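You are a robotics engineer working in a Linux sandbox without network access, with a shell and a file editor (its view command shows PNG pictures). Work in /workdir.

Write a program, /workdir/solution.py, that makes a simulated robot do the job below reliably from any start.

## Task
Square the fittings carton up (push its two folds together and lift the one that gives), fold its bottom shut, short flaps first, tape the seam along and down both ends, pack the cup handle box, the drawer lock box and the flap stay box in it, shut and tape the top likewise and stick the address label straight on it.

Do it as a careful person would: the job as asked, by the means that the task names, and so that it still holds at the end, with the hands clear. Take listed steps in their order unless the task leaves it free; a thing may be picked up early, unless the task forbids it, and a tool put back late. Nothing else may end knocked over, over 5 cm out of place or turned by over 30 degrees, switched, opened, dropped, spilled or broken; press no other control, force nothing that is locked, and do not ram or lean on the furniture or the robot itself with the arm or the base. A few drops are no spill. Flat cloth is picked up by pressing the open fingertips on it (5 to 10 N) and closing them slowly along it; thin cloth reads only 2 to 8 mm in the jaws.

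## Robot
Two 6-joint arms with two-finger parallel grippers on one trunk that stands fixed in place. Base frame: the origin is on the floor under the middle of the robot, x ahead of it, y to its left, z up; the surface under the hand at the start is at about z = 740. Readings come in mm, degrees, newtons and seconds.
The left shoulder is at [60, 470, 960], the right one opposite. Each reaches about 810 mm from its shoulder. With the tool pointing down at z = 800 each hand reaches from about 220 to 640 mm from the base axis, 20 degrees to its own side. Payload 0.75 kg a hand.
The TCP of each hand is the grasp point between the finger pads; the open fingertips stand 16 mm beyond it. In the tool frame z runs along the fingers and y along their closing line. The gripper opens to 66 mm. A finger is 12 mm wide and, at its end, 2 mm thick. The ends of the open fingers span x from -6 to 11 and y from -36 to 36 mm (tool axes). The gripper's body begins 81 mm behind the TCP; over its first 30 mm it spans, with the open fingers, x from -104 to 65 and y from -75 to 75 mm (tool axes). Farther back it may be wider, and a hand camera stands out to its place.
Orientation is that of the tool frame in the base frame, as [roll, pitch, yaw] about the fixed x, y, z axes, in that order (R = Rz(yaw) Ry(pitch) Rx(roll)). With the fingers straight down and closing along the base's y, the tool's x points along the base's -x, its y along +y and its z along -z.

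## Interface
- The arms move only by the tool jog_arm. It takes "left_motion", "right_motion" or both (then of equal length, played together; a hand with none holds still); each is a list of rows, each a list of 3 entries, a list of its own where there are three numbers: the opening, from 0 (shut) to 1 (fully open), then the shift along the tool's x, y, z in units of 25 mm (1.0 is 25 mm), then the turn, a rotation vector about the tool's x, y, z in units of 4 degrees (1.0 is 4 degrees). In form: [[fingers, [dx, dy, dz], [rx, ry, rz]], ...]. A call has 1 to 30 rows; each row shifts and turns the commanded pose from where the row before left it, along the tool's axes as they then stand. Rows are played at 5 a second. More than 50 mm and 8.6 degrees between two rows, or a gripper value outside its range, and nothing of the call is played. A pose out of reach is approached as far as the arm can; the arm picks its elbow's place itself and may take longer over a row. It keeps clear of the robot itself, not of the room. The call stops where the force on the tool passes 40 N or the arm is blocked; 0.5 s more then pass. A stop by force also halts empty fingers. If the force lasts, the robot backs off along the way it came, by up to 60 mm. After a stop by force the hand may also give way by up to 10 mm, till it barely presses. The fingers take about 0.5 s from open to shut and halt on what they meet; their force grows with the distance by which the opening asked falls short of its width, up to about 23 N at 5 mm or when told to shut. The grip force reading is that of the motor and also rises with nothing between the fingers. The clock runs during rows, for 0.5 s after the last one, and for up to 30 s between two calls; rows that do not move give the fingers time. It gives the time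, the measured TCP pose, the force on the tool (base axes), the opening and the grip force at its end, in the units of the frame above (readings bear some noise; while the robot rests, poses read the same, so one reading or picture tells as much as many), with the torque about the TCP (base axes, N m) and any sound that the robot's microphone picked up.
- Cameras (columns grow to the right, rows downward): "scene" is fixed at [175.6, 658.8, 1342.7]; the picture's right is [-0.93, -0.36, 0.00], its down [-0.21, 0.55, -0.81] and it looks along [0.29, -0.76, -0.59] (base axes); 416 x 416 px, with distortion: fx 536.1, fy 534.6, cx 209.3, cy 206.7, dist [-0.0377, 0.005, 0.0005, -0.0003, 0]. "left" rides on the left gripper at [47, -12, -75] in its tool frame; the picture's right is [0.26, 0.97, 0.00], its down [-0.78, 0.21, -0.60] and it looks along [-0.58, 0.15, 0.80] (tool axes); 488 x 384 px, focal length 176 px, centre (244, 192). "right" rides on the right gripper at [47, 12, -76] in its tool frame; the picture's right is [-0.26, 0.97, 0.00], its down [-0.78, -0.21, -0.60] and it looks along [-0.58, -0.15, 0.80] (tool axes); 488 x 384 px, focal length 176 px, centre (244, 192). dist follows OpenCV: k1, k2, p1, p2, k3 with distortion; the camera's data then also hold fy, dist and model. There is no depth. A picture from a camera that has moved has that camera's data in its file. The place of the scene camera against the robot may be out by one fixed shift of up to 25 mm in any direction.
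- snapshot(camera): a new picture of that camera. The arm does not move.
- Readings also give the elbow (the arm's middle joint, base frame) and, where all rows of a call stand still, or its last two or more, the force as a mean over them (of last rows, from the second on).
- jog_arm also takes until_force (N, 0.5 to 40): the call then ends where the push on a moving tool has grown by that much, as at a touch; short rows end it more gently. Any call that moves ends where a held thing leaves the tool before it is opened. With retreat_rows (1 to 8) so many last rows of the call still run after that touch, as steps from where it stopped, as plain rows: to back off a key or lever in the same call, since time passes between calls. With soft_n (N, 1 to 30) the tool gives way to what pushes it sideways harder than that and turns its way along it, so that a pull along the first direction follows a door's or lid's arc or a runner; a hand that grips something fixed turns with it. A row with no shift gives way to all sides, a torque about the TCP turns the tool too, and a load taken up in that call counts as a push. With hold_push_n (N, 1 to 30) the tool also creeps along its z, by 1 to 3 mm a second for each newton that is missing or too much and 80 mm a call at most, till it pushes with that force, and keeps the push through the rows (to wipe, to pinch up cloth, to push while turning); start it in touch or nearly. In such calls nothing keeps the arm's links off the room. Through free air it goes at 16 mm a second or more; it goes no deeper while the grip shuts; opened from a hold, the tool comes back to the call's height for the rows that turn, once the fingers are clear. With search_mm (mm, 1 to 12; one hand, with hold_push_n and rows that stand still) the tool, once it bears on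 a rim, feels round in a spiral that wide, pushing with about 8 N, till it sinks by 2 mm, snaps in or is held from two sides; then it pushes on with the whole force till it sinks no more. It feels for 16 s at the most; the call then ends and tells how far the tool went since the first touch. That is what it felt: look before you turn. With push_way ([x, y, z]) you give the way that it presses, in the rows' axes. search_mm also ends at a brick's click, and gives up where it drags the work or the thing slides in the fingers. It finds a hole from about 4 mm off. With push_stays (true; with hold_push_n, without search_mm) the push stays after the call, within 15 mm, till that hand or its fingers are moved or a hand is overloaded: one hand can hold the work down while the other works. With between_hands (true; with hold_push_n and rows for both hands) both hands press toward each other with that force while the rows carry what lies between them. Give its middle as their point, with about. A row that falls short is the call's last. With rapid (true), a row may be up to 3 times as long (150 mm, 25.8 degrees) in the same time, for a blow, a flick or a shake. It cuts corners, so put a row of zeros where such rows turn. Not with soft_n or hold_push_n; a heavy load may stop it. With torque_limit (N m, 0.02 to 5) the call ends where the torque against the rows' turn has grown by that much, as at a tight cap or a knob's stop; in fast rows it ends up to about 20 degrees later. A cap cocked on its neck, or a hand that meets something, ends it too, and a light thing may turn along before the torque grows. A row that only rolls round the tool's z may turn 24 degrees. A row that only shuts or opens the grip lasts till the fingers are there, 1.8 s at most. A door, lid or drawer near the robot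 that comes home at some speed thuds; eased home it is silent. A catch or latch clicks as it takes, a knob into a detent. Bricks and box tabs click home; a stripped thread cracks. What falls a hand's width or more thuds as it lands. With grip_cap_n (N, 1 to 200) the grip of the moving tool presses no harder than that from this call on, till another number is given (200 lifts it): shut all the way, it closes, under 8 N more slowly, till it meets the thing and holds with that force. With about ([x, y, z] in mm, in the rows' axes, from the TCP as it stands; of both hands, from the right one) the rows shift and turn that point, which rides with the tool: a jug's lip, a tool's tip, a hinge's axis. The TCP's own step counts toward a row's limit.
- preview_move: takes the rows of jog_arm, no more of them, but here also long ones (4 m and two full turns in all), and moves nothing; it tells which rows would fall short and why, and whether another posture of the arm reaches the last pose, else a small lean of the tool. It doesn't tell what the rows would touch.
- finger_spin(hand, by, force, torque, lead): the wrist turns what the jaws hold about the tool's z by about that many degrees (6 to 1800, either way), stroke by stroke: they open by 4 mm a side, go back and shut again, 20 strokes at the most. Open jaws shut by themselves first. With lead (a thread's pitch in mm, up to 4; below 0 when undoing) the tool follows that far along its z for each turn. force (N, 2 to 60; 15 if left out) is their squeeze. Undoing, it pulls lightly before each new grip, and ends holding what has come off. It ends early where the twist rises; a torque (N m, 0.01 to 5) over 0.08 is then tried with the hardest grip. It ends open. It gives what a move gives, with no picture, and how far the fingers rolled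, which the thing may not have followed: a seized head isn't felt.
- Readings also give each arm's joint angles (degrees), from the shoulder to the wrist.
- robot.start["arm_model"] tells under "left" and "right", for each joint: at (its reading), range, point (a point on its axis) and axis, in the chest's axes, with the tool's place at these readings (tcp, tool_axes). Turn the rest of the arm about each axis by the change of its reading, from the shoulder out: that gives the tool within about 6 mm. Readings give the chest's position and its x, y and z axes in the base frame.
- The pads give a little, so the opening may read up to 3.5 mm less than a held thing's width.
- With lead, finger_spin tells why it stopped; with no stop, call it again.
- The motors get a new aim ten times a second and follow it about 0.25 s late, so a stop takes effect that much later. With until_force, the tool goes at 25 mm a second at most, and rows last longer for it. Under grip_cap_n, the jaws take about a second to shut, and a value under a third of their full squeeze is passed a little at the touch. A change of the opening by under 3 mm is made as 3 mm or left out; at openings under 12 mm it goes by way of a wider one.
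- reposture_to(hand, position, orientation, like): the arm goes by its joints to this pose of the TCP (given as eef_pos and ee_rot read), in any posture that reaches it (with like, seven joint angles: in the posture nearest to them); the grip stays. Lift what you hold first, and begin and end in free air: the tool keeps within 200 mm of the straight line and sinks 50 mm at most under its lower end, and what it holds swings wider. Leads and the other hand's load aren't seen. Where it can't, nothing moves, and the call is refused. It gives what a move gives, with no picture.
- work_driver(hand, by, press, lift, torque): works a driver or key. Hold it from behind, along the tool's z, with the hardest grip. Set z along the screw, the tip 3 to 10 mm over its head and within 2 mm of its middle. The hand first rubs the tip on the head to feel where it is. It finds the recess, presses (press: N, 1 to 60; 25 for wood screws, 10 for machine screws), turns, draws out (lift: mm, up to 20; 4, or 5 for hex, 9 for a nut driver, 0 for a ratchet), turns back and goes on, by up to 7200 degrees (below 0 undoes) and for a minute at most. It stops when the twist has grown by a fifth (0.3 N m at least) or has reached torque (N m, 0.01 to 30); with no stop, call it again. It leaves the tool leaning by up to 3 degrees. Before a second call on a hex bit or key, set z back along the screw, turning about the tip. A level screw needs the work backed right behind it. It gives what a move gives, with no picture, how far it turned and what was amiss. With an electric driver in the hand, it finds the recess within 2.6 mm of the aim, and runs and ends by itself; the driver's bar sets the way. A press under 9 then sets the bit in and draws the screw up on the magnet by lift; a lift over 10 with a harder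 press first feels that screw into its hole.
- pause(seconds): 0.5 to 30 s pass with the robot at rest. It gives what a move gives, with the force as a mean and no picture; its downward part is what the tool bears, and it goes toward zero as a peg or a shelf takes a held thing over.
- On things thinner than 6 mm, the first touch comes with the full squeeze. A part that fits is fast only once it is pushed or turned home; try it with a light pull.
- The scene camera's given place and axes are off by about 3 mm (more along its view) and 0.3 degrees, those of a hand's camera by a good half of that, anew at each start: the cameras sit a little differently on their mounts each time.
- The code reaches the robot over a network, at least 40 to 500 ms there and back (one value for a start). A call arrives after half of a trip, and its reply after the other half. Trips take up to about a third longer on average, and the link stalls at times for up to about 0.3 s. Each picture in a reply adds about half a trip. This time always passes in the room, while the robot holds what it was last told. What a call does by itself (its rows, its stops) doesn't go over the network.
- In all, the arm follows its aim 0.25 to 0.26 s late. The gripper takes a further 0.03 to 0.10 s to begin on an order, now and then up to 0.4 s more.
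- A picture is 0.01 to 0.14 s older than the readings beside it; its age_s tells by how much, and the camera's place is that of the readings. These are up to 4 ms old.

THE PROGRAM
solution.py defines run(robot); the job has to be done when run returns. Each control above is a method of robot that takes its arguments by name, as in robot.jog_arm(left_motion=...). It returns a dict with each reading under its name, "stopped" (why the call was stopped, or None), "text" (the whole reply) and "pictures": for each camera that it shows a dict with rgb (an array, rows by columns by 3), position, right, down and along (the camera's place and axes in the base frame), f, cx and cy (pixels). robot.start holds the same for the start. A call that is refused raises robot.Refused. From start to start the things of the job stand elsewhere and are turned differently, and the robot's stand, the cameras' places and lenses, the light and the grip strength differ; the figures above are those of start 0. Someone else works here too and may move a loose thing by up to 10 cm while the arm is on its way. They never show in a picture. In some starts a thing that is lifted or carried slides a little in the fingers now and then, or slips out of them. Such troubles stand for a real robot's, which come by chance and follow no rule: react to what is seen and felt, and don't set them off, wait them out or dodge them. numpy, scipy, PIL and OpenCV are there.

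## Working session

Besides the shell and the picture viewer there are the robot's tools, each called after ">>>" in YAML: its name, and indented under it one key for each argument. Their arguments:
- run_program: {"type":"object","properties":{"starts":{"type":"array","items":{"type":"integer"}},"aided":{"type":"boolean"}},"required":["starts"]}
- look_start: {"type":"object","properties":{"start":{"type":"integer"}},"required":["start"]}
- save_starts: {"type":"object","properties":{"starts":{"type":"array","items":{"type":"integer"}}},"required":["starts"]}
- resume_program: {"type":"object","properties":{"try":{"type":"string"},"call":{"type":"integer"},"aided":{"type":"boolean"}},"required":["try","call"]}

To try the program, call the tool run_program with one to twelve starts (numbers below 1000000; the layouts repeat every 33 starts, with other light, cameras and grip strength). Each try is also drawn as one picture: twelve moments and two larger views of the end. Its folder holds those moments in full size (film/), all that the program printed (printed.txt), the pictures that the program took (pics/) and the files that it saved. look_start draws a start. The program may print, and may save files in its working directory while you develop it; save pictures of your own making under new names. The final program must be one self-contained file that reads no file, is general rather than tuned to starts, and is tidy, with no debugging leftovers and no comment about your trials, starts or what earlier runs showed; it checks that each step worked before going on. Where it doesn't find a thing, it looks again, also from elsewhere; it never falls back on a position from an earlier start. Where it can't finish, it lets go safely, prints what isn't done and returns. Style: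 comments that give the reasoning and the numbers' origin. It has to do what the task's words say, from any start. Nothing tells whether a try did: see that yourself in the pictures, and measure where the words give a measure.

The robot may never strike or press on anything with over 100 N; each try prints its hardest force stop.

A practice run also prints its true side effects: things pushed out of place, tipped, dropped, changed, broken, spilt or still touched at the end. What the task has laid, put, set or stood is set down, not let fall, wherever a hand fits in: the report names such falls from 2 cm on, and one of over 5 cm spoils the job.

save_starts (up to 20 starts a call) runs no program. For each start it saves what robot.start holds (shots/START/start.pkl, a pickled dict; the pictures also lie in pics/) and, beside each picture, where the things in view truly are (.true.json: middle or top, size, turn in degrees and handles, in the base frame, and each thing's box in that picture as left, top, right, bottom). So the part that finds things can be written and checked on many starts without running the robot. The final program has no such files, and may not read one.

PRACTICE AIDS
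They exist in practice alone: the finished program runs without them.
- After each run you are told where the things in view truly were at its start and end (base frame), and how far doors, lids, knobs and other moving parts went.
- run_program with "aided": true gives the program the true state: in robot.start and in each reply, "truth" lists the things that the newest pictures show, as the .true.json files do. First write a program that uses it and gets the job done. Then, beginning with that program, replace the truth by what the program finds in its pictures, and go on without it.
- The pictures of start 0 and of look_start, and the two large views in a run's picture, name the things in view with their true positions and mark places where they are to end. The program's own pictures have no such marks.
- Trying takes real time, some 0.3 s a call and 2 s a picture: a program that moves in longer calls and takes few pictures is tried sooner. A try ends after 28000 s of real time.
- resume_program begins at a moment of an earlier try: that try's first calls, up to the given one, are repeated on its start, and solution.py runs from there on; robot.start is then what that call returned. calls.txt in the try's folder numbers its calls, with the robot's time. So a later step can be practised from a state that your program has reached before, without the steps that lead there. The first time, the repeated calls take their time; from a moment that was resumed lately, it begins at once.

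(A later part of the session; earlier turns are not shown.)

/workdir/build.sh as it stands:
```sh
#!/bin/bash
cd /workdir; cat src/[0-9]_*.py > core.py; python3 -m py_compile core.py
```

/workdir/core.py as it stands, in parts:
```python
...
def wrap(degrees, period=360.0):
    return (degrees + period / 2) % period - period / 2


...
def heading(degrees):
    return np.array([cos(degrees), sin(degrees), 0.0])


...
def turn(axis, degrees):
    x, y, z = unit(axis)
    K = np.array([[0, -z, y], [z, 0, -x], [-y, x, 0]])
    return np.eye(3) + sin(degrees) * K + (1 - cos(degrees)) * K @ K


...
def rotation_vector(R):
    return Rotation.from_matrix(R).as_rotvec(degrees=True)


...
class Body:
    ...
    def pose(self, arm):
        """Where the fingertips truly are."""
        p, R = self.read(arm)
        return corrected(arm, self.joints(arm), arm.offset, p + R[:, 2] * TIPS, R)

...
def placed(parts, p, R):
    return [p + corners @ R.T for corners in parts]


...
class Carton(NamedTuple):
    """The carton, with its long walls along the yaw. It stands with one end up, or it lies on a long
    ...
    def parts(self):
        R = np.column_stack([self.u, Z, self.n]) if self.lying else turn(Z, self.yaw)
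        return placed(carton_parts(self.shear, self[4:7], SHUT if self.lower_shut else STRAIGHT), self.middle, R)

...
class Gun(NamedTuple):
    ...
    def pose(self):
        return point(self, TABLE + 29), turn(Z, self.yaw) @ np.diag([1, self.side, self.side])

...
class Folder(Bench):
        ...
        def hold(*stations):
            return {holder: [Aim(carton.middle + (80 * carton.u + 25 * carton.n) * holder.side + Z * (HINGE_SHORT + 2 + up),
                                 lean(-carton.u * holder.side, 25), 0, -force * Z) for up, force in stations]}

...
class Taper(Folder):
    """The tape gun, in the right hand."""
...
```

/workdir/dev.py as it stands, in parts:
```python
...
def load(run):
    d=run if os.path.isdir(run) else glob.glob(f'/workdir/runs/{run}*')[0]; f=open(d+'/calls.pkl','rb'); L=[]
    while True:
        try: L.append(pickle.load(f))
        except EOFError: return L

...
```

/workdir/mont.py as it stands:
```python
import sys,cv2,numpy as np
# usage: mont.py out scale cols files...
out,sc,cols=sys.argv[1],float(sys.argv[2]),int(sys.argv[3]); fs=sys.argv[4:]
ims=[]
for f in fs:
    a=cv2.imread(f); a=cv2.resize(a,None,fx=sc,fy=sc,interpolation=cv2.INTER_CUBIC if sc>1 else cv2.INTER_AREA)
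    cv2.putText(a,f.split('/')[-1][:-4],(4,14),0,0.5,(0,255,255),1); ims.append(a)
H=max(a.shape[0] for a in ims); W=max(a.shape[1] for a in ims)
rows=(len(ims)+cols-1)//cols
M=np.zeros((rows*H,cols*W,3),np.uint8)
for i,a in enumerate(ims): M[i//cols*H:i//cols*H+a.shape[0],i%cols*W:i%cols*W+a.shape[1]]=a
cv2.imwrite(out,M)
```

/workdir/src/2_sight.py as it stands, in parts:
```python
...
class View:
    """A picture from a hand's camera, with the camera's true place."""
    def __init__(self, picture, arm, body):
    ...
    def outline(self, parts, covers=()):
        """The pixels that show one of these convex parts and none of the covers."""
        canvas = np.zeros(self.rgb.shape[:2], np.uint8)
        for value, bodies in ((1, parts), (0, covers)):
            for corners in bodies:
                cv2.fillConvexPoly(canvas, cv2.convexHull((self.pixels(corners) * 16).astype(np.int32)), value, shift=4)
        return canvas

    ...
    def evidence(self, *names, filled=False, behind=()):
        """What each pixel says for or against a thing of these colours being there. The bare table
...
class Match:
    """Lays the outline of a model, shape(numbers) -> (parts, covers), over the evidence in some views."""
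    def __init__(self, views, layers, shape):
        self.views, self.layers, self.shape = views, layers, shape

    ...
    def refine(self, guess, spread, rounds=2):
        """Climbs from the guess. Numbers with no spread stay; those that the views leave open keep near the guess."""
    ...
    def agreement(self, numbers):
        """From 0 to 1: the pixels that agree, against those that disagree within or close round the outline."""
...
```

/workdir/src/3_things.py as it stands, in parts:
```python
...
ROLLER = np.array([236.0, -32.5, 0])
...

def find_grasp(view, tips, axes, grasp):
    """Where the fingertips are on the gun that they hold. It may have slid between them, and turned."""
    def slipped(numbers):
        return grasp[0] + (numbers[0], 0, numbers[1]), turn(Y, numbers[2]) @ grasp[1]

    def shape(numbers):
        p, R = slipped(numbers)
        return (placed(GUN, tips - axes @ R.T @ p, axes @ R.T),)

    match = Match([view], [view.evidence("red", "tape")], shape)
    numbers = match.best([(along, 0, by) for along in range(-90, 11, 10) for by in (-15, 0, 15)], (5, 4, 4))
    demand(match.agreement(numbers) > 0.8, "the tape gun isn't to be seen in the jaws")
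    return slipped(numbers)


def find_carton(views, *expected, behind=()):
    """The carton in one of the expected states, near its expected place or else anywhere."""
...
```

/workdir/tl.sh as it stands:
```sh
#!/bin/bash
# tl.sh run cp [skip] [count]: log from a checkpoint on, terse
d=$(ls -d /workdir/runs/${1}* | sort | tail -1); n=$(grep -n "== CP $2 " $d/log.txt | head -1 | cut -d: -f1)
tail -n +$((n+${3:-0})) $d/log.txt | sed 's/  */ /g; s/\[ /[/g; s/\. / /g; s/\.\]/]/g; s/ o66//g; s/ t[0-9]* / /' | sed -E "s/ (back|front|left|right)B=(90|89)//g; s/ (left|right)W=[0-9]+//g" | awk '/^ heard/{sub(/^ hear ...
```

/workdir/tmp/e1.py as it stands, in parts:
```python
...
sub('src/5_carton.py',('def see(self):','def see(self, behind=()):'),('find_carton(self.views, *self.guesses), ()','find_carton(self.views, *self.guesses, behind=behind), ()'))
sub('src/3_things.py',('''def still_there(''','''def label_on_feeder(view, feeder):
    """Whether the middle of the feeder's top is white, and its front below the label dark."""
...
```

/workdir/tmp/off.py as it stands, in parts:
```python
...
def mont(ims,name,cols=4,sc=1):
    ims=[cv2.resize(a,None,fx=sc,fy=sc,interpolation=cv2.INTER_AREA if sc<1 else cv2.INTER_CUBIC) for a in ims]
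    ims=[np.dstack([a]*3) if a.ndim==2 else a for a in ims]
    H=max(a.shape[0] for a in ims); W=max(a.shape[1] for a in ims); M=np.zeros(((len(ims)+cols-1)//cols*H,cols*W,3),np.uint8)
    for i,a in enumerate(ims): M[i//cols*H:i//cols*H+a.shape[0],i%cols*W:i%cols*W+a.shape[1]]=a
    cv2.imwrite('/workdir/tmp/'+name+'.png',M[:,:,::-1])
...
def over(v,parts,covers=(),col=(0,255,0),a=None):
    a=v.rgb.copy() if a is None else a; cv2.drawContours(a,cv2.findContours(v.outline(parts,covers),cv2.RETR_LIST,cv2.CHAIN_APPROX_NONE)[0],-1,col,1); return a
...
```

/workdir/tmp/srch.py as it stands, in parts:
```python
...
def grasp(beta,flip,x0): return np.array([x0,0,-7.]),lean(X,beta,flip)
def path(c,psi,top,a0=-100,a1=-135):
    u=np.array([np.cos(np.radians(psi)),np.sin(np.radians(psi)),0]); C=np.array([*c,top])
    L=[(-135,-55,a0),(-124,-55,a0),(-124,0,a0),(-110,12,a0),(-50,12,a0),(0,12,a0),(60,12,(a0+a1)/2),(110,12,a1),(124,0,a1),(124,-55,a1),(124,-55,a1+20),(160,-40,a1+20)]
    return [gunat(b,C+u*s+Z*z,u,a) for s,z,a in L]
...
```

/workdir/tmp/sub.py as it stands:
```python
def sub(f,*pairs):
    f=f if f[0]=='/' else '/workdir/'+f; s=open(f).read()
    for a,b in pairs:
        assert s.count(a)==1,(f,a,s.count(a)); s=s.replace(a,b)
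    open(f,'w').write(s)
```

```bash
cd /workdir; for d in runs/08[12]_start*; do echo $(basename $d) $(grep -o "rip\|snap\|thud\|click" $d/log.txt | sort | uniq -c | tr '\n' ' '); done; ls runs/082_start139/film | head -20; ls runs/082_start139/my | awk -F_ '$1>=253 && $1<=290' | tr '\n' ' '; python3 - <<'E'
import sys; sys.path.insert(0,'/workdir')
import dev
for n,name,k,r in dev.load('082_start139'):
    if n in (263,269,277,278): print(n,r['text'][-420:].replace('\n',' | '))
E
```

```text
081_start133 11 rip 4 snap
081_start134 9 rip 1 snap
081_start135 34 rip 5 snap
081_start136 13 rip 1 snap
082_start137
082_start138 8 rip 4 snap
082_start139
082_start140 24 rip 4 snap
00_0s.png
01_44s.png
02_67s.png
03_86s.png
04_111s.png
05_145s.png
06_188s.png
07_240s.png
08_299s.png
09_354s.png
10_443s.png
11_532s.png
254_right.png 257_left.png 280_right.png 288_left.png 289_right.png 263  | right_ee_rot: [-179.4, 39.4, -129.5] | right_wrist_force: [4.6, -3.8, -6.4] | right_torque: [-0.68, -1.03, 0.04] | right_opening: 23.2 | right_gripper_force: 33.4 | right_joint angles: [26.3, -1.5, 0.0, 88.3, 17.3, 57.3, -28.6] | right_elbow: [106.1, -447.1, 1261.0] | right joints allow a turn about the tool's z of: [200.0, -150.0] | chest position: [-0.0, -0.0, 959.9] | chest axes: [[1.0, 0.0, 0.0], [0.0, 1.0, 0.0], [0.0, 0.0, 1.0]]
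269 rot: [-118.6, 22.4, -94.2] | right_wrist_force: [0.9, -4.1, 0.6] | right_torque: [-0.42, -0.37, 0.02] | right_opening: 22.1 | right_gripper_force: 33.2 | right_joint angles: [99.6, 25.8, 0.0, 72.8, -63.7, 88.0, 33.7] | right_elbow: [28.9, -287.9, 1203.9] | right joints allow a turn about the tool's z of: [130.0, -210.0] | chest position: [-0.2, 0.1, 959.9] | chest axes: [[1.0, 0.0, 0.0003], [0.0, 1.0, -0.0001], [-0.0003, 0.0001, 1.0]]
277 3.6] | right_ee_rot: [-145.5, 34.3, -108.1] | right_wrist_force: [0.7, 4.7, -3.7] | right_torque: [0.14, 0.13, -0.05] | right_opening: 21.7 | right_gripper_force: 33.0 | right_joint angles: [84.0, 6.4, 0.0, 93.6, -46.7, 63.4, 38.6] | right_elbow: [69.8, -378.0, 1252.1] | right joints allow a turn about the tool's z of: [130.0, -210.0] | chest position: [-0.0, -0.0, 959.9] | chest axes: [[1.0, 0.0, 0.0], [0.0, 1.0, 0.0], [0.0, 0.0, 1.0]]
278 _ee_rot: [-179.9, 39.6, -131.1] | right_wrist_force: [-4.6, -1.2, -6.8] | right_torque: [0.11, -0.05, -0.04] | right_opening: 21.7 | right_gripper_force: 32.9 | right_joint angles: [14.2, 9.7, 0.0, 64.8, 22.2, 72.6, -35.1] | right_elbow: [166.0, -443.1, 1246.1] | right joints allow a turn about the tool's z of: [210.0, -140.0] | chest position: [0.1, -0.0, 959.9] | chest axes: [[1.0, 0.0, -0.0001], [0.0, 1.0, 0.0], [0.0001, 0.0, 1.0]]
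```

```bash
cd /workdir; r=runs/082_start139; python3 mont.py tmp/a.png 1 3 $r/my/254_right.png $r/my/257_left.png $r/my/280_right.png $r/film/10_443s.png $r/film/11_532s.png $r/my/289_right.png
```

```text
(no output)
```

View /workdir/tmp/a.png

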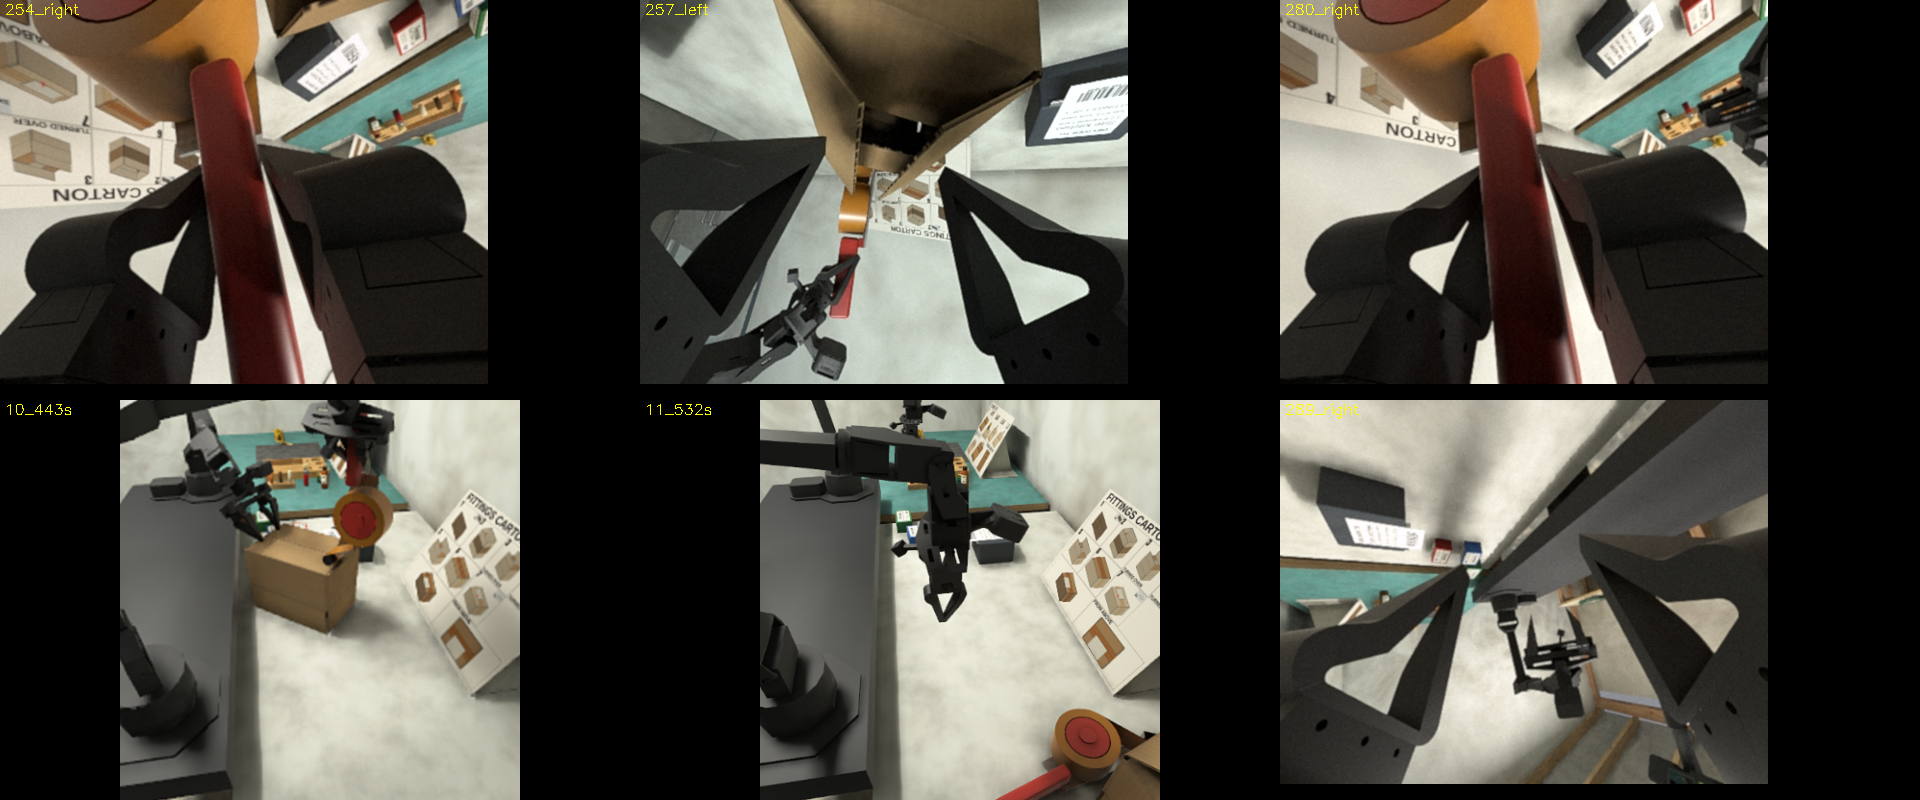

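```bash
cd /workdir; python3 - <<'E'
import sys; sys.path.insert(0,'/workdir')
import dev, numpy as np
for n,name,k,r in dev.load('082_start139'):
    if 253<=n<=290 and r.get('truth'):
        print(n,name,[(t['name'].replace('fittings carton','c'),t.get('centre') or t.get('top'),t.get('yaw'),t.get('now')) for t in r['truth'] if t['name'] in('fittings carton inside','red tape gun','fittings carton','fittings carton front bottom flap','fittings carton back bottom flap')])
E
./tl.sh 082_start139 225 56 8; python3 mont.py tmp/a.png 2 2 runs/082_start139/film/10_443s.png runs/082_start139/my/280_right.png
```

```text
253 jog_arm [('c inside', [350.0, -135.0, 911.0], -39.0, None), ('red tape gun', [492.0, -247.0, 994.0], 82.0, None), ('c front bottom flap', [319.0, -173.0, 943.0], None, 46.6), ('c back bottom flap', [383.0, -99.0, 943.0], None, 48.1)]
254 snapshot [('c inside', [350.0, -135.0, 911.0], -39.0, None), ('red tape gun', [492.0, -247.0, 994.0], 82.0, None), ('c front bottom flap', [319.0, -173.0, 943.0], None, 46.6), ('c back bottom flap', [383.0, -99.0, 943.0], None, 48.1)]
255 jog_arm [('c inside', [350.0, -135.0, 911.0], -39.0, None), ('red tape gun', [486.0, -262.0, 1014.0], -129.0, None), ('c front bottom flap', [319.0, -173.0, 943.0], None, 46.6), ('c back bottom flap', [383.0, -99.0, 943.0], None, 48.1)]
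256 jog_arm [('c inside', [350.0, -135.0, 911.0], -39.0, None), ('red tape gun', [487.0, -262.0, 1014.0], -129.0, None), ('c front bottom flap', [319.0, -173.0, 943.0], None, 46.6), ('c back bottom flap', [383.0, -99.0, 943.0], None, 48.1)]
257 snapshot [('c inside', [350.0, -135.0, 911.0], -39.0, None), ('red tape gun', [487.0, -262.0, 1014.0], -129.0, None), ('c front bottom flap', [319.0, -173.0, 943.0], None, 46.6), ('c back bottom flap', [383.0, -99.0, 943.0], None, 48.1)]
258 jog_arm [('c inside', [349.0, -135.0, 911.0], -39.0, None), ('red tape gun', [487.0, -262.0, 1015.0], -128.0, None), ('c front bottom flap', [325.0, -165.0, 917.0], None, 90.4), ('c back bottom flap', [376.0, -108.0, 917.0], None, 90.2)]
259 jog_arm [('c inside', [349.0, -136.0, 911.0], -39.0, None), ('red tape gun', [473.0, -250.0, 1006.0], -84.0, None), ('c front bottom flap', [324.0, -166.0, 917.0], None, 90.4), ('c back bottom flap', [376.0, -108.0, 917.0], None, 90.3)]
260 jog_arm [('c inside', [349.0, -136.0, 911.0], -39.0, None), ('red tape gun', [471.0, -249.0, 1007.0], -76.0, None), ('c front bottom flap', [324.0, -166.0, 917.0], None, 90.4), ('c back bottom flap', [376.0, -108.0, 917.0], None, 90.3)]
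261 jog_arm [('c inside', [349.0, -136.0, 911.0], -39.0, None), ('red tape gun', [468.0, -247.0, 1008.0], -69.0, None), ('c front bottom flap', [324.0, -165.0, 917.0], None, 90.4), ('c back bottom flap', [376.0, -108.0, 917.0], None, 90.3)]
262 jog_arm [('c inside', [349.0, -136.0, 911.0], -39.0, None), ('red tape gun', [468.0, -247.0, 1008.0], -67.0, None), ('c front bottom flap', [324.0, -165.0, 917.0], None, 90.4), ('c back bottom flap', [376.0, -108.0, 917.0], None, 90.3)]
263 jog_arm [('c inside', [348.0, -136.0, 911.0], -39.0, None), ('red tape gun', [467.0, -246.0, 1058.0], -65.0, None), ('c front bottom flap', [324.0, -166.0, 917.0], None, 90.4), ('c back bottom flap', [376.0, -108.0, 917.0], None, 90.4)]
264 jog_arm [('c inside', [349.0, -136.0, 911.0], -39.0, None), ('red tape gun', [455.0, -237.0, 1072.0], -131.0, None), ('c front bottom flap', [324.0, -166.0, 917.0], None, 90.4), ('c back bottom flap', [376.0, -108.0, 917.0], None, 90.4)]
265 jog_arm [('c inside', [349.0, -136.0, 911.0], -39.0, None), ('red tape gun', [455.0, -236.0, 1072.0], -131.0, None), ('c front bottom flap', [324.0, -165.0, 917.0], None, 90.4), ('c back bottom flap', [376.0, -108.0, 917.0], None, 90.4)]
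266 jog_arm [('c inside', [349.0, -136.0, 911.0], -39.0, None), ('red tape gun', [392.0, -188.0, 1072.0], -130.0, None), ('c front bottom flap', [324.0, -165.0, 917.0], None, 90.4), ('c back bottom flap', [376.0, -108.0, 917.0], None, 90.4)]
267 jog_arm [('c inside', [349.0, -135.0, 911.0], -39.0, None), ('c back bottom flap', [376.0, -108.0, 920.0], None, 85.7), ('red tape gun', [392.0, -188.0, 1072.0], -130.0, None), ('c front bottom flap', [325.0, -165.0, 917.0], None, 90.4)]
268 jog_arm [('c inside', [349.0, -135.0, 911.0], -39.0, None), ('c back bottom flap', [376.0, -108.0, 917.0], None, 90.4), ('red tape gun', [391.0, -188.0, 1072.0], -130.0, None), ('c front bottom flap', [325.0, -165.0, 917.0], None, 90.4)]
269 jog_arm [('c inside', [350.0, -134.0, 911.0], -39.0, None), ('c back bottom flap', [377.0, -107.0, 917.0], None, 90.4), ('red tape gun', [205.0, -33.0, 1048.0], -45.0, None), ('c front bottom flap', [325.0, -164.0, 917.0], None, 90.4)]
270 jog_arm [('c inside', [350.0, -134.0, 911.0], -39.0, None), ('c back bottom flap', [377.0, -107.0, 917.0], None, 90.4), ('red tape gun', [203.0, -32.0, 1046.0], -45.0, None), ('c front bottom flap', [325.0, -164.0, 917.0], None, 90.4)]
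271 jog_arm [('c inside', [350.0, -134.0, 911.0], -39.0, None), ('c back bottom flap', [377.0, -107.0, 917.0], None, 90.4), ('red tape gun', [180.0, -9.0, 1022.0], -47.0, None), ('c front bottom flap', [321.0, -170.0, 940.0], None, 53.3)]
272 jog_arm [('c inside', [351.0, -135.0, 911.0], -39.0, None), ('c back bottom flap', [377.0, -107.0, 917.0], None, 90.4), ('red tape gun', [183.0, -16.0, 1017.0], -45.0, None), ('c front bottom flap', [322.0, -171.0, 940.0], None, 53.3)]
273 jog_arm [('c inside', [356.0, -139.0, 911.0], -39.0, None), ('c back bottom flap', [377.0, -107.0, 917.0], None, 90.4), ('red tape gun', [189.0, -20.0, 1014.0], -45.0, None), ('c front bottom flap', [327.0, -175.0, 940.0], None, 53.3)]
274 jog_arm [('c inside', [357.0, -140.0, 911.0], -39.0, None), ('c back bottom flap', [377.0, -107.0, 917.0], None, 90.4), ('red tape gun', [192.0, -24.0, 1013.0], -44.0, None), ('c front bottom flap', [328.0, -176.0, 940.0], None, 53.3)]
275 jog_arm [('c inside', [358.0, -141.0, 911.0], -39.0, None), ('c back bottom flap', [377.0, -107.0, 917.0], None, 90.3), ('red tape gun', [193.0, -25.0, 1014.0], -44.0, None), ('c front bottom flap', [329.0, -176.0, 940.0], None, 53.3)]
276 jog_arm [('c inside', [358.0, -141.0, 911.0], -39.0, None), ('c back bottom flap', [377.0, -107.0, 917.0], None, 90.3), ('red tape gun', [193.0, -26.0, 974.0], -44.0, None), ('c front bottom flap', [329.0, -176.0, 940.0], None, 53.3)]
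277 jog_arm [('c inside', [407.0, -199.0, 911.0], -28.0, None), ('red tape gun', [273.0, -77.0, 1008.0], -37.0, None), ('c back bottom flap', [434.0, -161.0, 940.0], None, 53.3), ('c front bottom flap', [385.0, -240.0, 940.0], None, 53.3)]
278 jog_arm [('c inside', [524.0, -347.0, 911.0], 2.0, None), ('red tape gun', [537.0, -297.0, 1102.0], 77.0, None), ('c back bottom flap', [530.0, -300.0, 940.0], None, 53.0), ('c front bottom flap', [526.0, -393.0, 940.0], None, 53.1)]
279 jog_arm [('c inside', [524.0, -347.0, 911.0], 2.0, None), ('red tape gun', [537.0, -297.0, 1102.0], 76.0, None), ('c back bottom flap', [530.0, -300.0, 940.0], None, 53.0), ('c front bottom flap', [526.0, -393.0, 940.0], None, 53.1)]
280 snapshot [('c inside', [524.0, -347.0, 911.0], 2.0, None), ('red tape gun', [537.0, -297.0, 1102.0], 76.0, None), ('c back bottom flap', [530.0, -300.0, 940.0], None, 53.0), ('c front bottom flap', [526.0, -393.0, 940.0], None, 53.1)]
281 jog_arm [('c inside', [540.0, -586.0, 911.0], 25.0, None), ('red tape gun', [412.0, -494.0, 943.0], 19.0, None), ('c back bottom flap', [526.0, -541.0, 940.0], None, 53.2), ('c front bottom flap', [560.0, -628.0, 940.0], None, 53.0)]
282 jog_arm [('red tape gun', [535.0, -600.0, 935.0], 15.0, None), ('c back bottom flap', [622.0, -676.0, 940.0], None, 53.1), ('c front bottom flap', [644.0, -766.0, 940.0], None, 53.0)]
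283 jog_arm [('red tape gun', [500.0, -607.0, 770.0], 15.0, None), ('c back bottom flap', [623.0, -677.0, 940.0], None, 53.1), ('c front bottom flap', [644.0, -767.0, 940.0], None, 53.0)]
284 jog_arm [('red tape gun', [501.0, -608.0, 769.0], 15.0, None), ('c back bottom flap', [623.0, -677.0, 940.0], None, 53.1), ('c front bottom flap', [644.0, -767.0, 940.0], None, 53.0)]
285 jog_arm [('red tape gun', [501.0, -608.0, 769.0], 15.0, None), ('c back bottom flap', [623.0, -677.0, 940.0], None, 53.1), ('c front bottom flap', [644.0, -767.0, 940.0], None, 53.0)]
286 reposture_to []
287 jog_arm []
288 snapshot []
289 snapshot []
290 jog_arm []
#284 r [448 -641 751] e[-4 0 -1] F[0 0 0]
#285 r [482 -632 861] e[-2 0 -1] F[0 0 -2]
== CP 285 t499
#287 l [260 -50 1022] e[-1 0 0] F[-1 3 0]
 find_carton [729.1 -768.5 127.2 93.4 88 65.1 66 0 0 ] agree 0.82 
== STEP tape
== HITCH Hitch("the carton's corners are out of reach")
#290 l [258 -50 1022] e[1 -1 0] F[-1 3 0]
```

View /workdir/tmp/a.png

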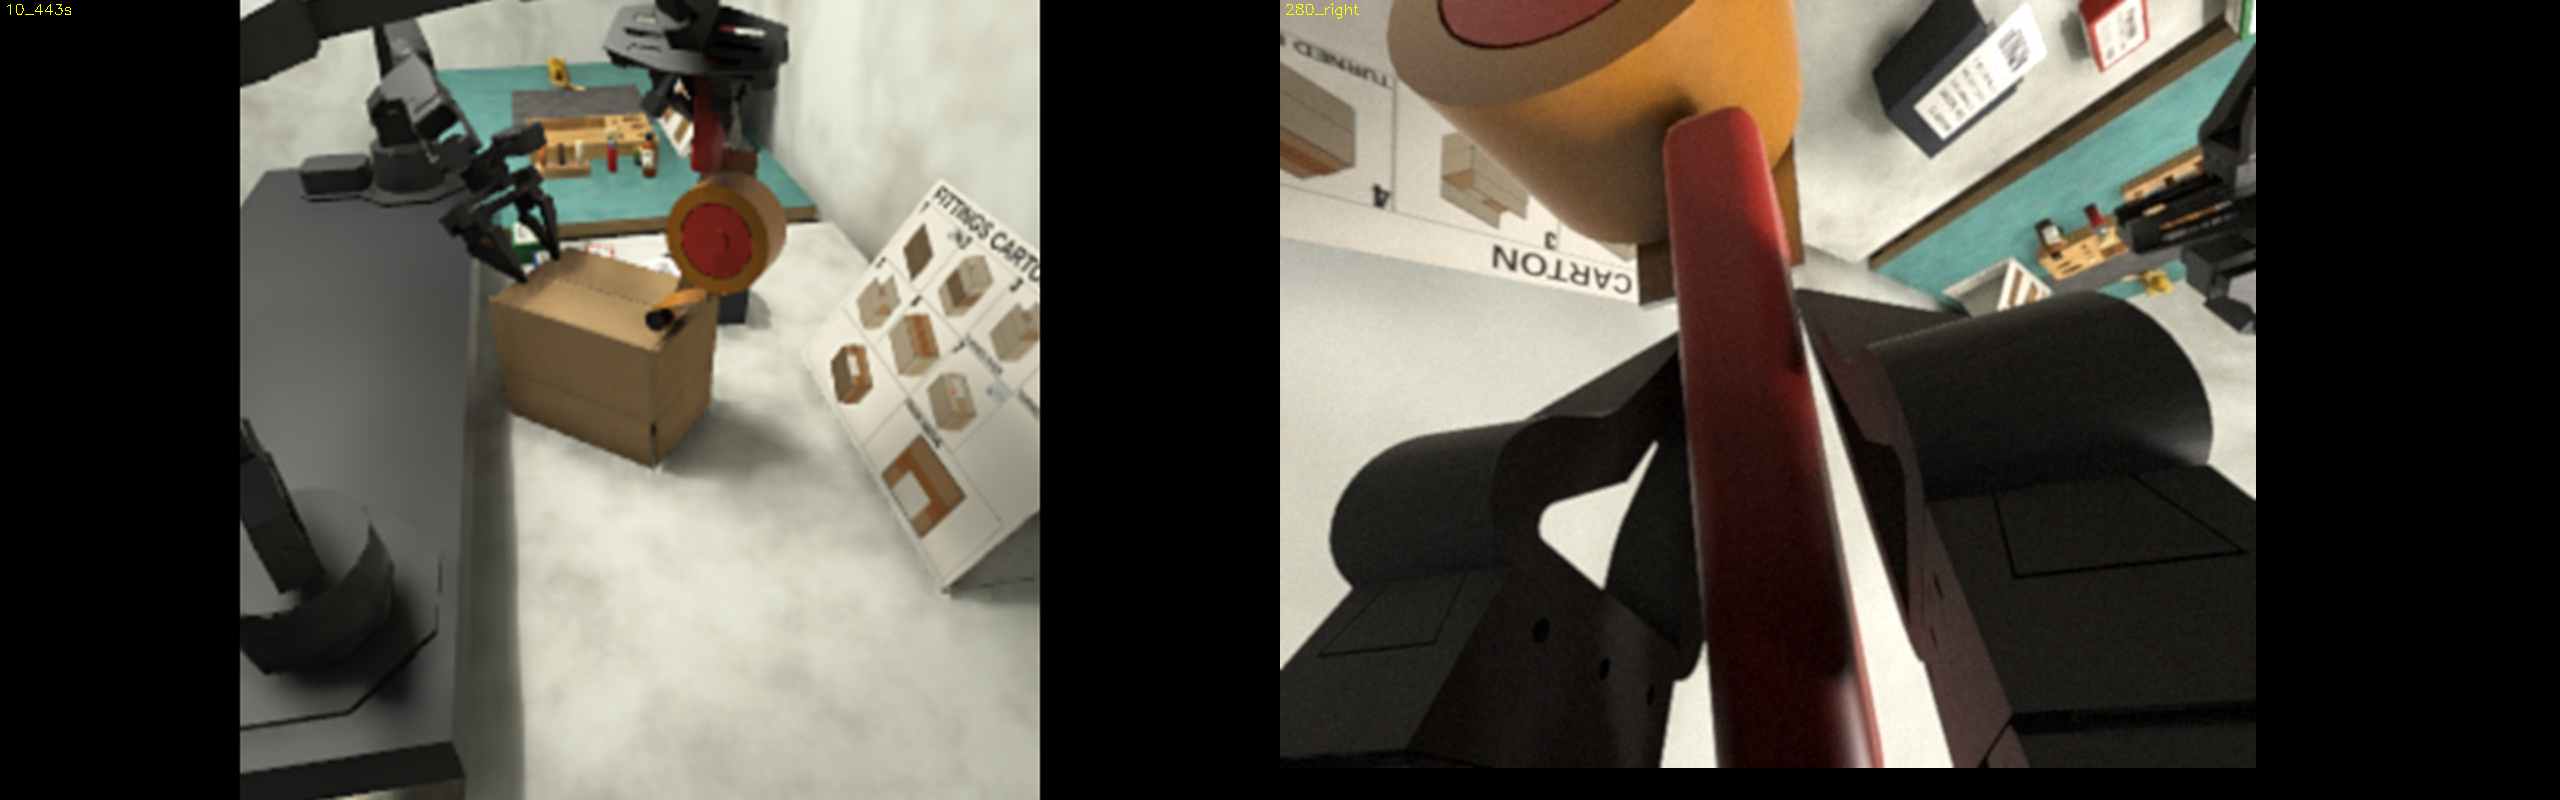

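```bash
cd /workdir/tmp; cat > gl.py <<'E'
import sys; sys.path.insert(0,'/workdir/tmp')
from off import *
import re,os
def roller(T):
    g=T['red tape gun']; c=T['fittings carton inside']; h=np.array(g['handles'][0],float); m=np.array(g['centre'],float); n=heading(wrap(c['yaw']-135,180)+45)
    o=np.array(c['top'],float); return (h-o)@n+((m-h)@n)*236/95
def cases(pats):
  for d in sorted(sum((glob.glob(f'/workdir/runs/{p}*') for p in pats),[])):
    L=dev.load(d); T={}; rows=[]
    for i,(n,name,k,r) in enumerate(L):
        for t in r.get('truth') or []: T[t['name']]=t
        rows.append((n,name,k,r,dict(T)))
    for i,(n,name,k,r,T) in enumerate(rows):
        if name=='snapshot' and k['camera']=='right' and i+4<len(rows) and rows[i-1][1]=='jog_arm' and 15<rows[i-1][3]['right_opening']<30:
            j=[j for j in range(i+1,i+5) if rows[j][1]=='snapshot' and rows[j][2]['camera']=='left']
            if j: yield d,rows,i,j[0]
if __name__=='__main__':
  for d,rows,i,j in cases(['068','079','081','082']):
    o=[]
    for n,name,k,r,T in rows[j:j+22]:
        if name=='snapshot' and n!=rows[j][0]: break
        if name=='snapshot' or 'right_motion' in k: o.append('%d%s'%(round(roller(T)),'*' if 'rip' in r.get('heard','') else ''))
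    print(os.path.basename(d),rows[i][0],' '.join(o))
E
python3 gl.py
```

```text
081_start133 237 3 6 7 7 7 6* 6* 2 1 1 4 4 15* 15 16 15 16 -4 -11
081_start133 330 6 7 8 6 7 5* 0 0 1 2 2 9* 11 12 10 10 -64
081_start133 406 5 8 8 8 8 7 8* 2* 4 1 4 3 7 9 7 7 9 -65
081_start133 498 1 8 9 8 8 9 10* 10* 5 6 4 5 5 14* 19 16 17 17 -5
081_start134 217 -11 -10 -11 -12 -11* -9* -7 -5* -5* -2 -1 -1 -5* -4 -4* -5 -3 -10 -13
081_start135 228 -10 -12 -8* -7 -13* -12 -10* -7* -7 -6* -7* -5 -6 -4 -5* -6 -12 -1
081_start135 303 -11 -8 -10 -7* -7 -7* -6 -5* -6* -6 -5* -6* -4 -3 -5 -5* -7 1
081_start135 551 -12 -15 -14 -14 -13 -9* -10 -11* -11 -9* -11* -11 -10* -6* -6 -7 -8* -12 -3
081_start136 213 -10 -11 -12 -7* -7 -1* -1 -3* -3* 0 1 5* 4* 2* 2* 1* 6 -4 -12
082_start138 172 -11 -14 -14* -15 -4* -6
082_start138 214 -10 -4* -6 4* -6
082_start138 255 -12 -8* -8 -8 2* -5
082_start138 534 -10 -11* -12 -13 -2* -6
082_start139 254 -22 -19 -19 -19 -19 -18 -21 -19 -22 -23 -25 -26 -24 -22 -23 -22 -24 31 37
082_start140 239 3 7 10* 11 12* 10 7* 1* 3 -3* -4* -4 -5* -7 -8 15
082_start140 512 0 -1* -2 0* 0 3* -2* -5* -3 -3* -3* -2 -5 -5* -4 9
```

```bash
cd /workdir; sed -n '/^class Match/,/^def \|^# ---/p' src/2_sight.py; cd tmp; cat > gl2.py <<'E'
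from gl import *
def fit(vp,grasp,names=("red","tape"),w=None):
    def slipped(m): return grasp[0]+(m[0],0,m[1]),turn(Y,m[2])@grasp[1]
    ms=[]
    for v,(tips,axes) in vp:
        def shape(m,tips=tips,axes=axes):
            p,R=slipped(m); return (placed(GUN,tips-axes@R.T@p,axes@R.T),)
        ms.append(Match([v],[v.evidence(*names)],shape))
    return ms,slipped
if __name__=='__main__':
  ims=[]
  for d,rows,i,j in cases(['081','082']):
    cps=sorted(int(os.path.basename(f)[:-4]) for f in glob.glob(d+'/cp/*')); job=pickle.load(open(f'{d}/cp/{max(c for c in cps if c<rows[i][0])}.pkl','rb')); b=job.body
    vp=[]
    for k,arm in((i,b.right),(j,b.left)):
        b.reply=rows[k-1][3]; vp.append((View(rows[k][3]['pictures'][arm.name],arm,b),b.pose(b.right)))
    ms,slipped=fit(vp,Taper.usual_grasp); c=job.carton; T=rows[j][4]; out=[]
    c2=Carton(*Match([vp[1][0]],[vp[1][0].evidence('card')],lambda c:(Carton(*c).parts(),)).refine(c,(6,6,3,0,0,0,0,0,0),1))
    for w in ((1,0),(0,1),(1,1)):
        f=lambda m:-sum(wi*mm.agreement(m) for wi,mm in zip(w,ms) if wi)
        m0=min([(a,0,by) for a in range(-60,11,10) for by in(-15,-7,0,7)],key=f)
        for _ in range(2): m0=minimize(f,m0,method='Nelder-Mead',options=dict(initial_simplex=np.vstack([m0,m0+np.diag([5,4,4.])]),xatol=.2,fatol=1e-4)).x
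        p,R=slipped(m0); tips,axes=vp[1][1]; h=tips-axes@R.T@p; ro=h+axes@R.T@ROLLER
        out.append('%s dn %3.0f/%3.0f dz %3.0f a%.2f'%(m0.round().astype(int),(ro-c.top)@c.n-roller(T),(ro-c2.top)@c2.n-roller(T),h[2]-T['red tape gun']['handles'][0][2],-f(m0)/sum(w)))
        if w==(0,1): ims.append(over(vp[1][0],ms[1].shape(m0)[0])[150:350,130:330])
    print(os.path.basename(d)[-3:],rows[i][0],' | '.join(out))
  mont(ims,'a',8,1)
E
python3 gl2.py
```

```text
class Match:
    """Lays the outline of a model, shape(numbers) -> (parts, covers), over the evidence in some views."""

    def __init__(self, views, layers, shape):
        self.views, self.layers, self.shape = views, layers, shape

    def score(self, numbers):
        model = self.shape(numbers)
        return sum(float(np.vdot(layer, view.outline(*model))) for view, layer in zip(self.views, self.layers))

    def refine(self, guess, spread, rounds=2):
        """Climbs from the guess. Numbers with no spread stay; those that the views leave open keep near the guess."""
        guess, free = np.array(guess, float), np.diag(spread)[np.nonzero(spread)]
        x = np.zeros(len(free))
        for reach in (1, 0.4, 0.2)[:rounds]:
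            x = minimize(lambda x: x @ x - self.score(guess + x @ free), x, method="Nelder-Mead",
                         options=dict(initial_simplex=x + reach * np.vstack([0 * x, np.eye(len(x))]), xatol=0.03, fatol=3)).x
        return guess + x @ free

    def best(self, guesses, spread, tries=3):
        """Refines the most promising of the guesses and gives the best outcome."""
        rough = [self.refine(guess, spread, 1) for guess in sorted(guesses, key=self.score)[-tries:]]
        return self.refine(max(rough, key=self.score), np.divide(spread, 2))

    def agreement(self, numbers):
        """From 0 to 1: the pixels that agree, against those that disagree within or close round the outline."""
        agree, disagree = 0, 150
        for view, layer in zip(self.views, self.layers):
            inside = view.outline(*self.shape(numbers))
            rim = grown(inside, 6) - inside
            agree += np.sum(layer * inside > 0.5)
            disagree += np.sum(layer * inside < -0.5) + np.sum(layer * rim > 0.5)
        return agree / (agree + disagree)

    def spots(self, height, width, count=3, xs=(150, 800), ys=(-850, 520)):
        """The places on the table where most of the views show the thing's colour."""
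        grid = level_grid(xs, ys, TABLE + height)
        votes = sum(view.sample(np.maximum(layer, -0.5), grid) for view, layer in zip(self.views, self.layers))
        votes, found = cv2.GaussianBlur(np.maximum(votes, 0), (0, 0), width / 20), []
        for _ in range(count):
            found.append(grid.reshape(-1, 3)[votes.argmax(), :2])
            votes[np.linalg.norm(grid[..., :2] - found[-1], axis=-1) < width] = -1
        return found
133 237 [ 6 -2  0] dn -12/-101 dz   7 a0.97 | [ 2  2 -1] dn  -5/-95 dz   3 a0.79 | [ 3  2 -1] dn  -5/-95 dz   5 a0.87
133 330 [ 6 -3  0] dn -82/ -9 dz   7 a0.97 | [ 3  0 -1] dn -76/ -3 dz   4 a0.78 | [ 3  0 -1] dn -76/ -4 dz   4 a0.87
133 406 [ 7 -3  0] dn -84/-23 dz   8 a0.97 | [ 3  1 -1] dn -79/-18 dz   4 a0.79 | [ 5  1 -1] dn -79/-18 dz   6 a0.87
133 498 [ 7 -1 -1] dn -81/-16 dz   7 a0.97 | [ 3  3 -1] dn -75/-11 dz   2 a0.80 | [ 3  2 -1] dn -76/-11 dz   3 a0.87
134 217 [ 4  4 -3] dn  -3/ 11 dz   0 a0.97 | [-33   5  -3] dn  -3/ 11 dz -37 a0.78 | [ 2  5 -4] dn  -1/ 13 dz  -2 a0.90
135 228 [ 1  6 -1] dn  -4/  1 dz   0 a0.97 | [ 1  5 -1] dn  -4/  1 dz  -0 a0.81 | [ 1  5 -1] dn  -5/  1 dz  -0 a0.89
135 303 [1 5 0] dn   3/ -1 dz   1 a0.97 | [ 0  5 -1] dn   5/  1 dz  -0 a0.81 | [ 0  5 -1] dn   6/  2 dz  -0 a0.89
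135 551 [-4  3 -1] dn   1/  2 dz   3 a0.97 | [-40   4  -1] dn   0/  1 dz -33 a0.79 | [-7  4 -2] dn   3/  3 dz   0 a0.89
136 213 [-1  8 -2] dn   5/  9 dz  -0 a0.97 | [-1  0 -1] dn  -5/ -1 dz  -1 a0.80 | [-1  0 -1] dn  -4/ -0 dz  -1 a0.86
138 172 [ -3   5 -10] dn  13/ 27 dz  -7 a0.96 | [ 2 -1 -7] dn  -3/ 10 dz  -2 a0.79 | [ 2  0 -7] dn  -2/ 12 dz  -2 a0.85
138 214 [ -6   6 -10] dn  11/  6 dz -10 a0.96 | [ 0  1 -7] dn  -2/ -7 dz  -3 a0.79 | [ 1  2 -8] dn  -2/ -7 dz  -3 a0.85
138 255 [ -2   5 -10] dn   9/ 10 dz  -7 a0.96 | [ 1  1 -7] dn  -6/ -4 dz  -3 a0.79 | [ 1  1 -7] dn  -4/ -3 dz  -3 a0.86
138 534 [-1  3 -9] dn  10/ 14 dz  -4 a0.97 | [ 0  0 -7] dn  -2/  2 dz  -3 a0.79 | [ 0  0 -7] dn  -2/  2 dz  -3 a0.87
139 254 [-4  2 -5] dn  15/ 26 dz  -3 a0.96 | [-37  -5  -2] dn  -7/  4 dz -34 a0.77 | [-36  -5  -2] dn  -6/  6 dz -33 a0.84
140 239 [ 3 -1 -1] dn  -6/  3 dz   2 a0.96 | [-1 -1 -1] dn  -6/  4 dz  -2 a0.80 | [-1 -1 -1] dn  -6/  4 dz  -2 a0.88
140 512 [ 1 -2 -2] dn  -4/ -0 dz   1 a0.96 | [-2  0 -2] dn  -2/  2 dz  -2 a0.80 | [-2  0 -2] dn  -2/  2 dz  -2 a0.87
```

View /workdir/tmp/a.png

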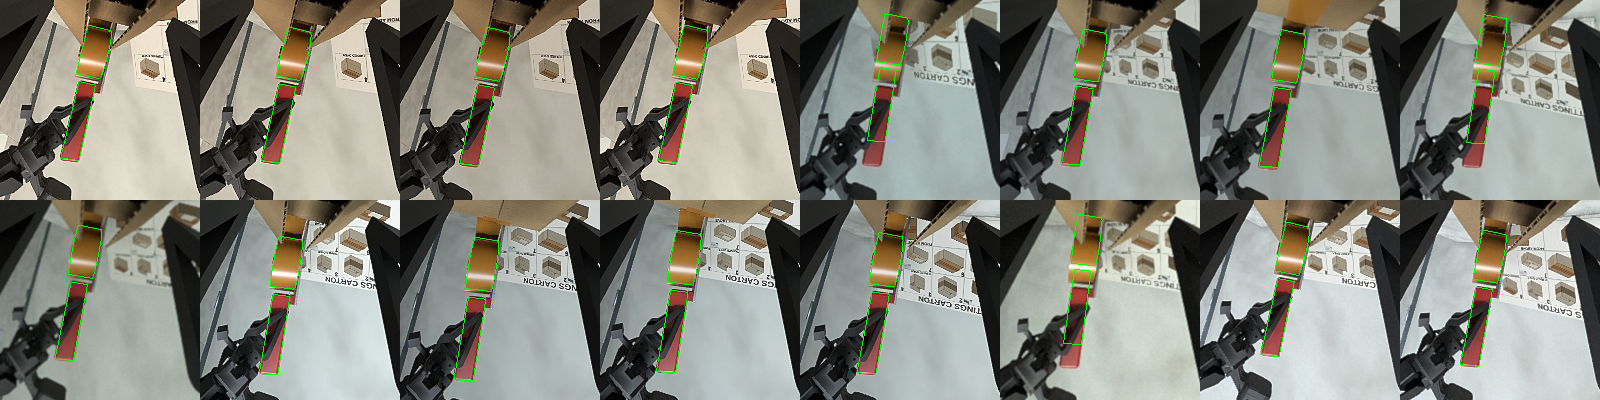

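```bash
cd /workdir; python3 - <<'E'
import sys; sys.path.insert(0,'/workdir/tmp')
from sub import sub
sub('src/3_things.py',
('''def find_grasp(view, tips, axes, grasp):
    """Where the fingertips are on the gun that they hold. It may have slid between them, and turned."""
''','''def find_grasp(own, other, tips, axes, grasp, behind):
    """Where the fingertips are on the gun that they hold: it may have slid between them, and turned. The hand's
    own camera sees it large but end on; the other hand's sees it from the side, which counts for far more."""
'''),
('''    match = Match([view], [view.evidence("red", "tape")], shape)
''','''    match = Match([own, other], [own.evidence("red", "tape"), other.evidence("red", "tape", behind=behind)], shape, (0.05, 1))
'''))
sub('src/2_sight.py',
('''    def __init__(self, views, layers, shape):
        self.views, self.layers, self.shape = views, layers, shape
''','''    def __init__(self, views, layers, shape, weights=None):
        self.views, self.layers, self.shape, self.weights = views, layers, shape, weights or [1] * len(views)
'''),
('''sum(float(np.vdot(layer, view.outline(*model))) for view, layer in zip(self.views, self.layers))''',
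 '''sum(weight * float(np.vdot(layer, view.outline(*model))) for view, layer, weight in zip(self.views, self.layers, self.weights))'''))
E
./build.sh; cd tmp; cat > gl3.py <<'E'
from gl import *
fg=dev._fg
for d,rows,i,j in cases(['081','082']):
    cps=sorted(int(os.path.basename(f)[:-4]) for f in glob.glob(d+'/cp/*')); cp=max(c for c in cps if c<rows[i][0]); job=pickle.load(open(f'{d}/cp/{cp}.pkl','rb')); b=job.body
    vs=[]
    for k,row in enumerate(rows):
        if row[0]>cp and row[1]=='snapshot' and len(vs)<2:
            b.reply=[r for r in rows[:k] if r[1]!='snapshot'][-1][3]; a=b.left if row[2]['camera']=='left' else b.right; vs.append(View(row[3]['pictures'][a.name],a,b))
    c=find_carton(vs,*job.guesses)
    vp=[]
    for k,arm in((i,b.right),(j,b.left)):
        b.reply=rows[k-1][3]; vp.append((View(rows[k][3]['pictures'][arm.name],arm,b),b.pose(b.right)))
    (v0,(p0,R0)),(v1,(tips,axes))=vp; Q=axes@R0.T; v0.p=tips+Q@(v0.p-p0); v0.R=Q@v0.R
    p,R=fg(v0,v1,tips,axes,Taper.usual_grasp,c.parts()); h=tips-axes@R.T@p; ro=h+axes@R.T@ROLLER; T=rows[j][4]
    c2=Carton(*Match([v1],[v1.evidence('card')],lambda c:(Carton(*c).parts(),)).refine(c,(6,6,3,0,0,0,0,0,0),1))
    t=T['fittings carton inside']; tu=heading(wrap(t['yaw']-135,180)+135); hu=(np.array(T['red tape gun']['handles'][0])-t['top'])@tu
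    print(os.path.basename(d)[-3:],rows[i][0],p.round(),round(rotation_vector(R@Taper.usual_grasp[1].T)[1]),'dn %3.0f/%3.0f dz %3.0f du %3.0f a%.2f dyaw %.1f/%.1f'%((ro-c.top)@c.n-roller(T),(ro-c2.top)@c2.n-roller(T),h[2]-T['red tape gun']['handles'][0][2],(h-c.top)@c.u-hu,dev.AGREE[-1],wrap(c.yaw-t['yaw'],180),wrap(c2.yaw-t['yaw'],180)))
E
python3 gl3.py | grep -v "^ "
```

```text
133 237 [ 42.   0. -16.] -1 dn   2/ -6 dz   3 du   1 a0.94 dyaw -0.3/2.0
133 330 [ 43.   0. -18.] -1 dn  -0/ -5 dz   2 du   4 a0.94 dyaw -0.3/1.1
133 406 [ 44.   0. -17.] -1 dn   1/ -4 dz   3 du   7 a0.94 dyaw -0.2/0.9
133 498 [ 44.   0. -16.] -1 dn   1/ -1 dz   3 du   3 a0.94 dyaw -0.5/-0.0
134 217 [ 42.   0. -13.] -4 dn   0/ -3 dz  -2 du  -5 a0.96 dyaw 0.1/0.5
135 228 [ 42.   0. -13.] -1 dn   1/ -1 dz  -0 du  -4 a0.96 dyaw -0.4/0.1
135 303 [ 41.   0. -13.] -1 dn   5/  2 dz  -0 du  -1 a0.96 dyaw -0.5/0.1
135 551 [ 34.   0. -14.] -1 dn   1/ -1 dz  -1 du  -2 a0.96 dyaw -0.2/0.3
136 213 [ 39.   0. -18.] -1 dn  -2/ -0 dz  -2 du  -1 a0.93 dyaw 1.3/0.8
138 172 [ 41.   0. -19.] -6 dn  -3/ -3 dz  -3 du   1 a0.91 dyaw -0.5/-0.7
138 214 [ 40.   0. -17.] -7 dn  -3/ -4 dz  -4 du   1 a0.91 dyaw 0.2/0.2
138 255 [ 42.   0. -17.] -7 dn  -4/ -4 dz  -3 du   1 a0.92 dyaw 0.3/0.1
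138 534 [ 40.   0. -18.] -7 dn  -1/ -0 dz  -3 du   0 a0.94 dyaw -0.3/-0.8
139 254 [ 39.   0. -23.] -2 dn  -0/ -2 dz   0 du  -2 a0.92 dyaw -0.2/0.2
140 239 [ 40.   0. -19.] -1 dn  -4/ -2 dz  -2 du  -2 a0.95 dyaw 1.1/0.4
140 512 [ 39.   0. -19.] -2 dn  -3/ -1 dz  -2 du  -0 a0.95 dyaw 0.8/0.2
```

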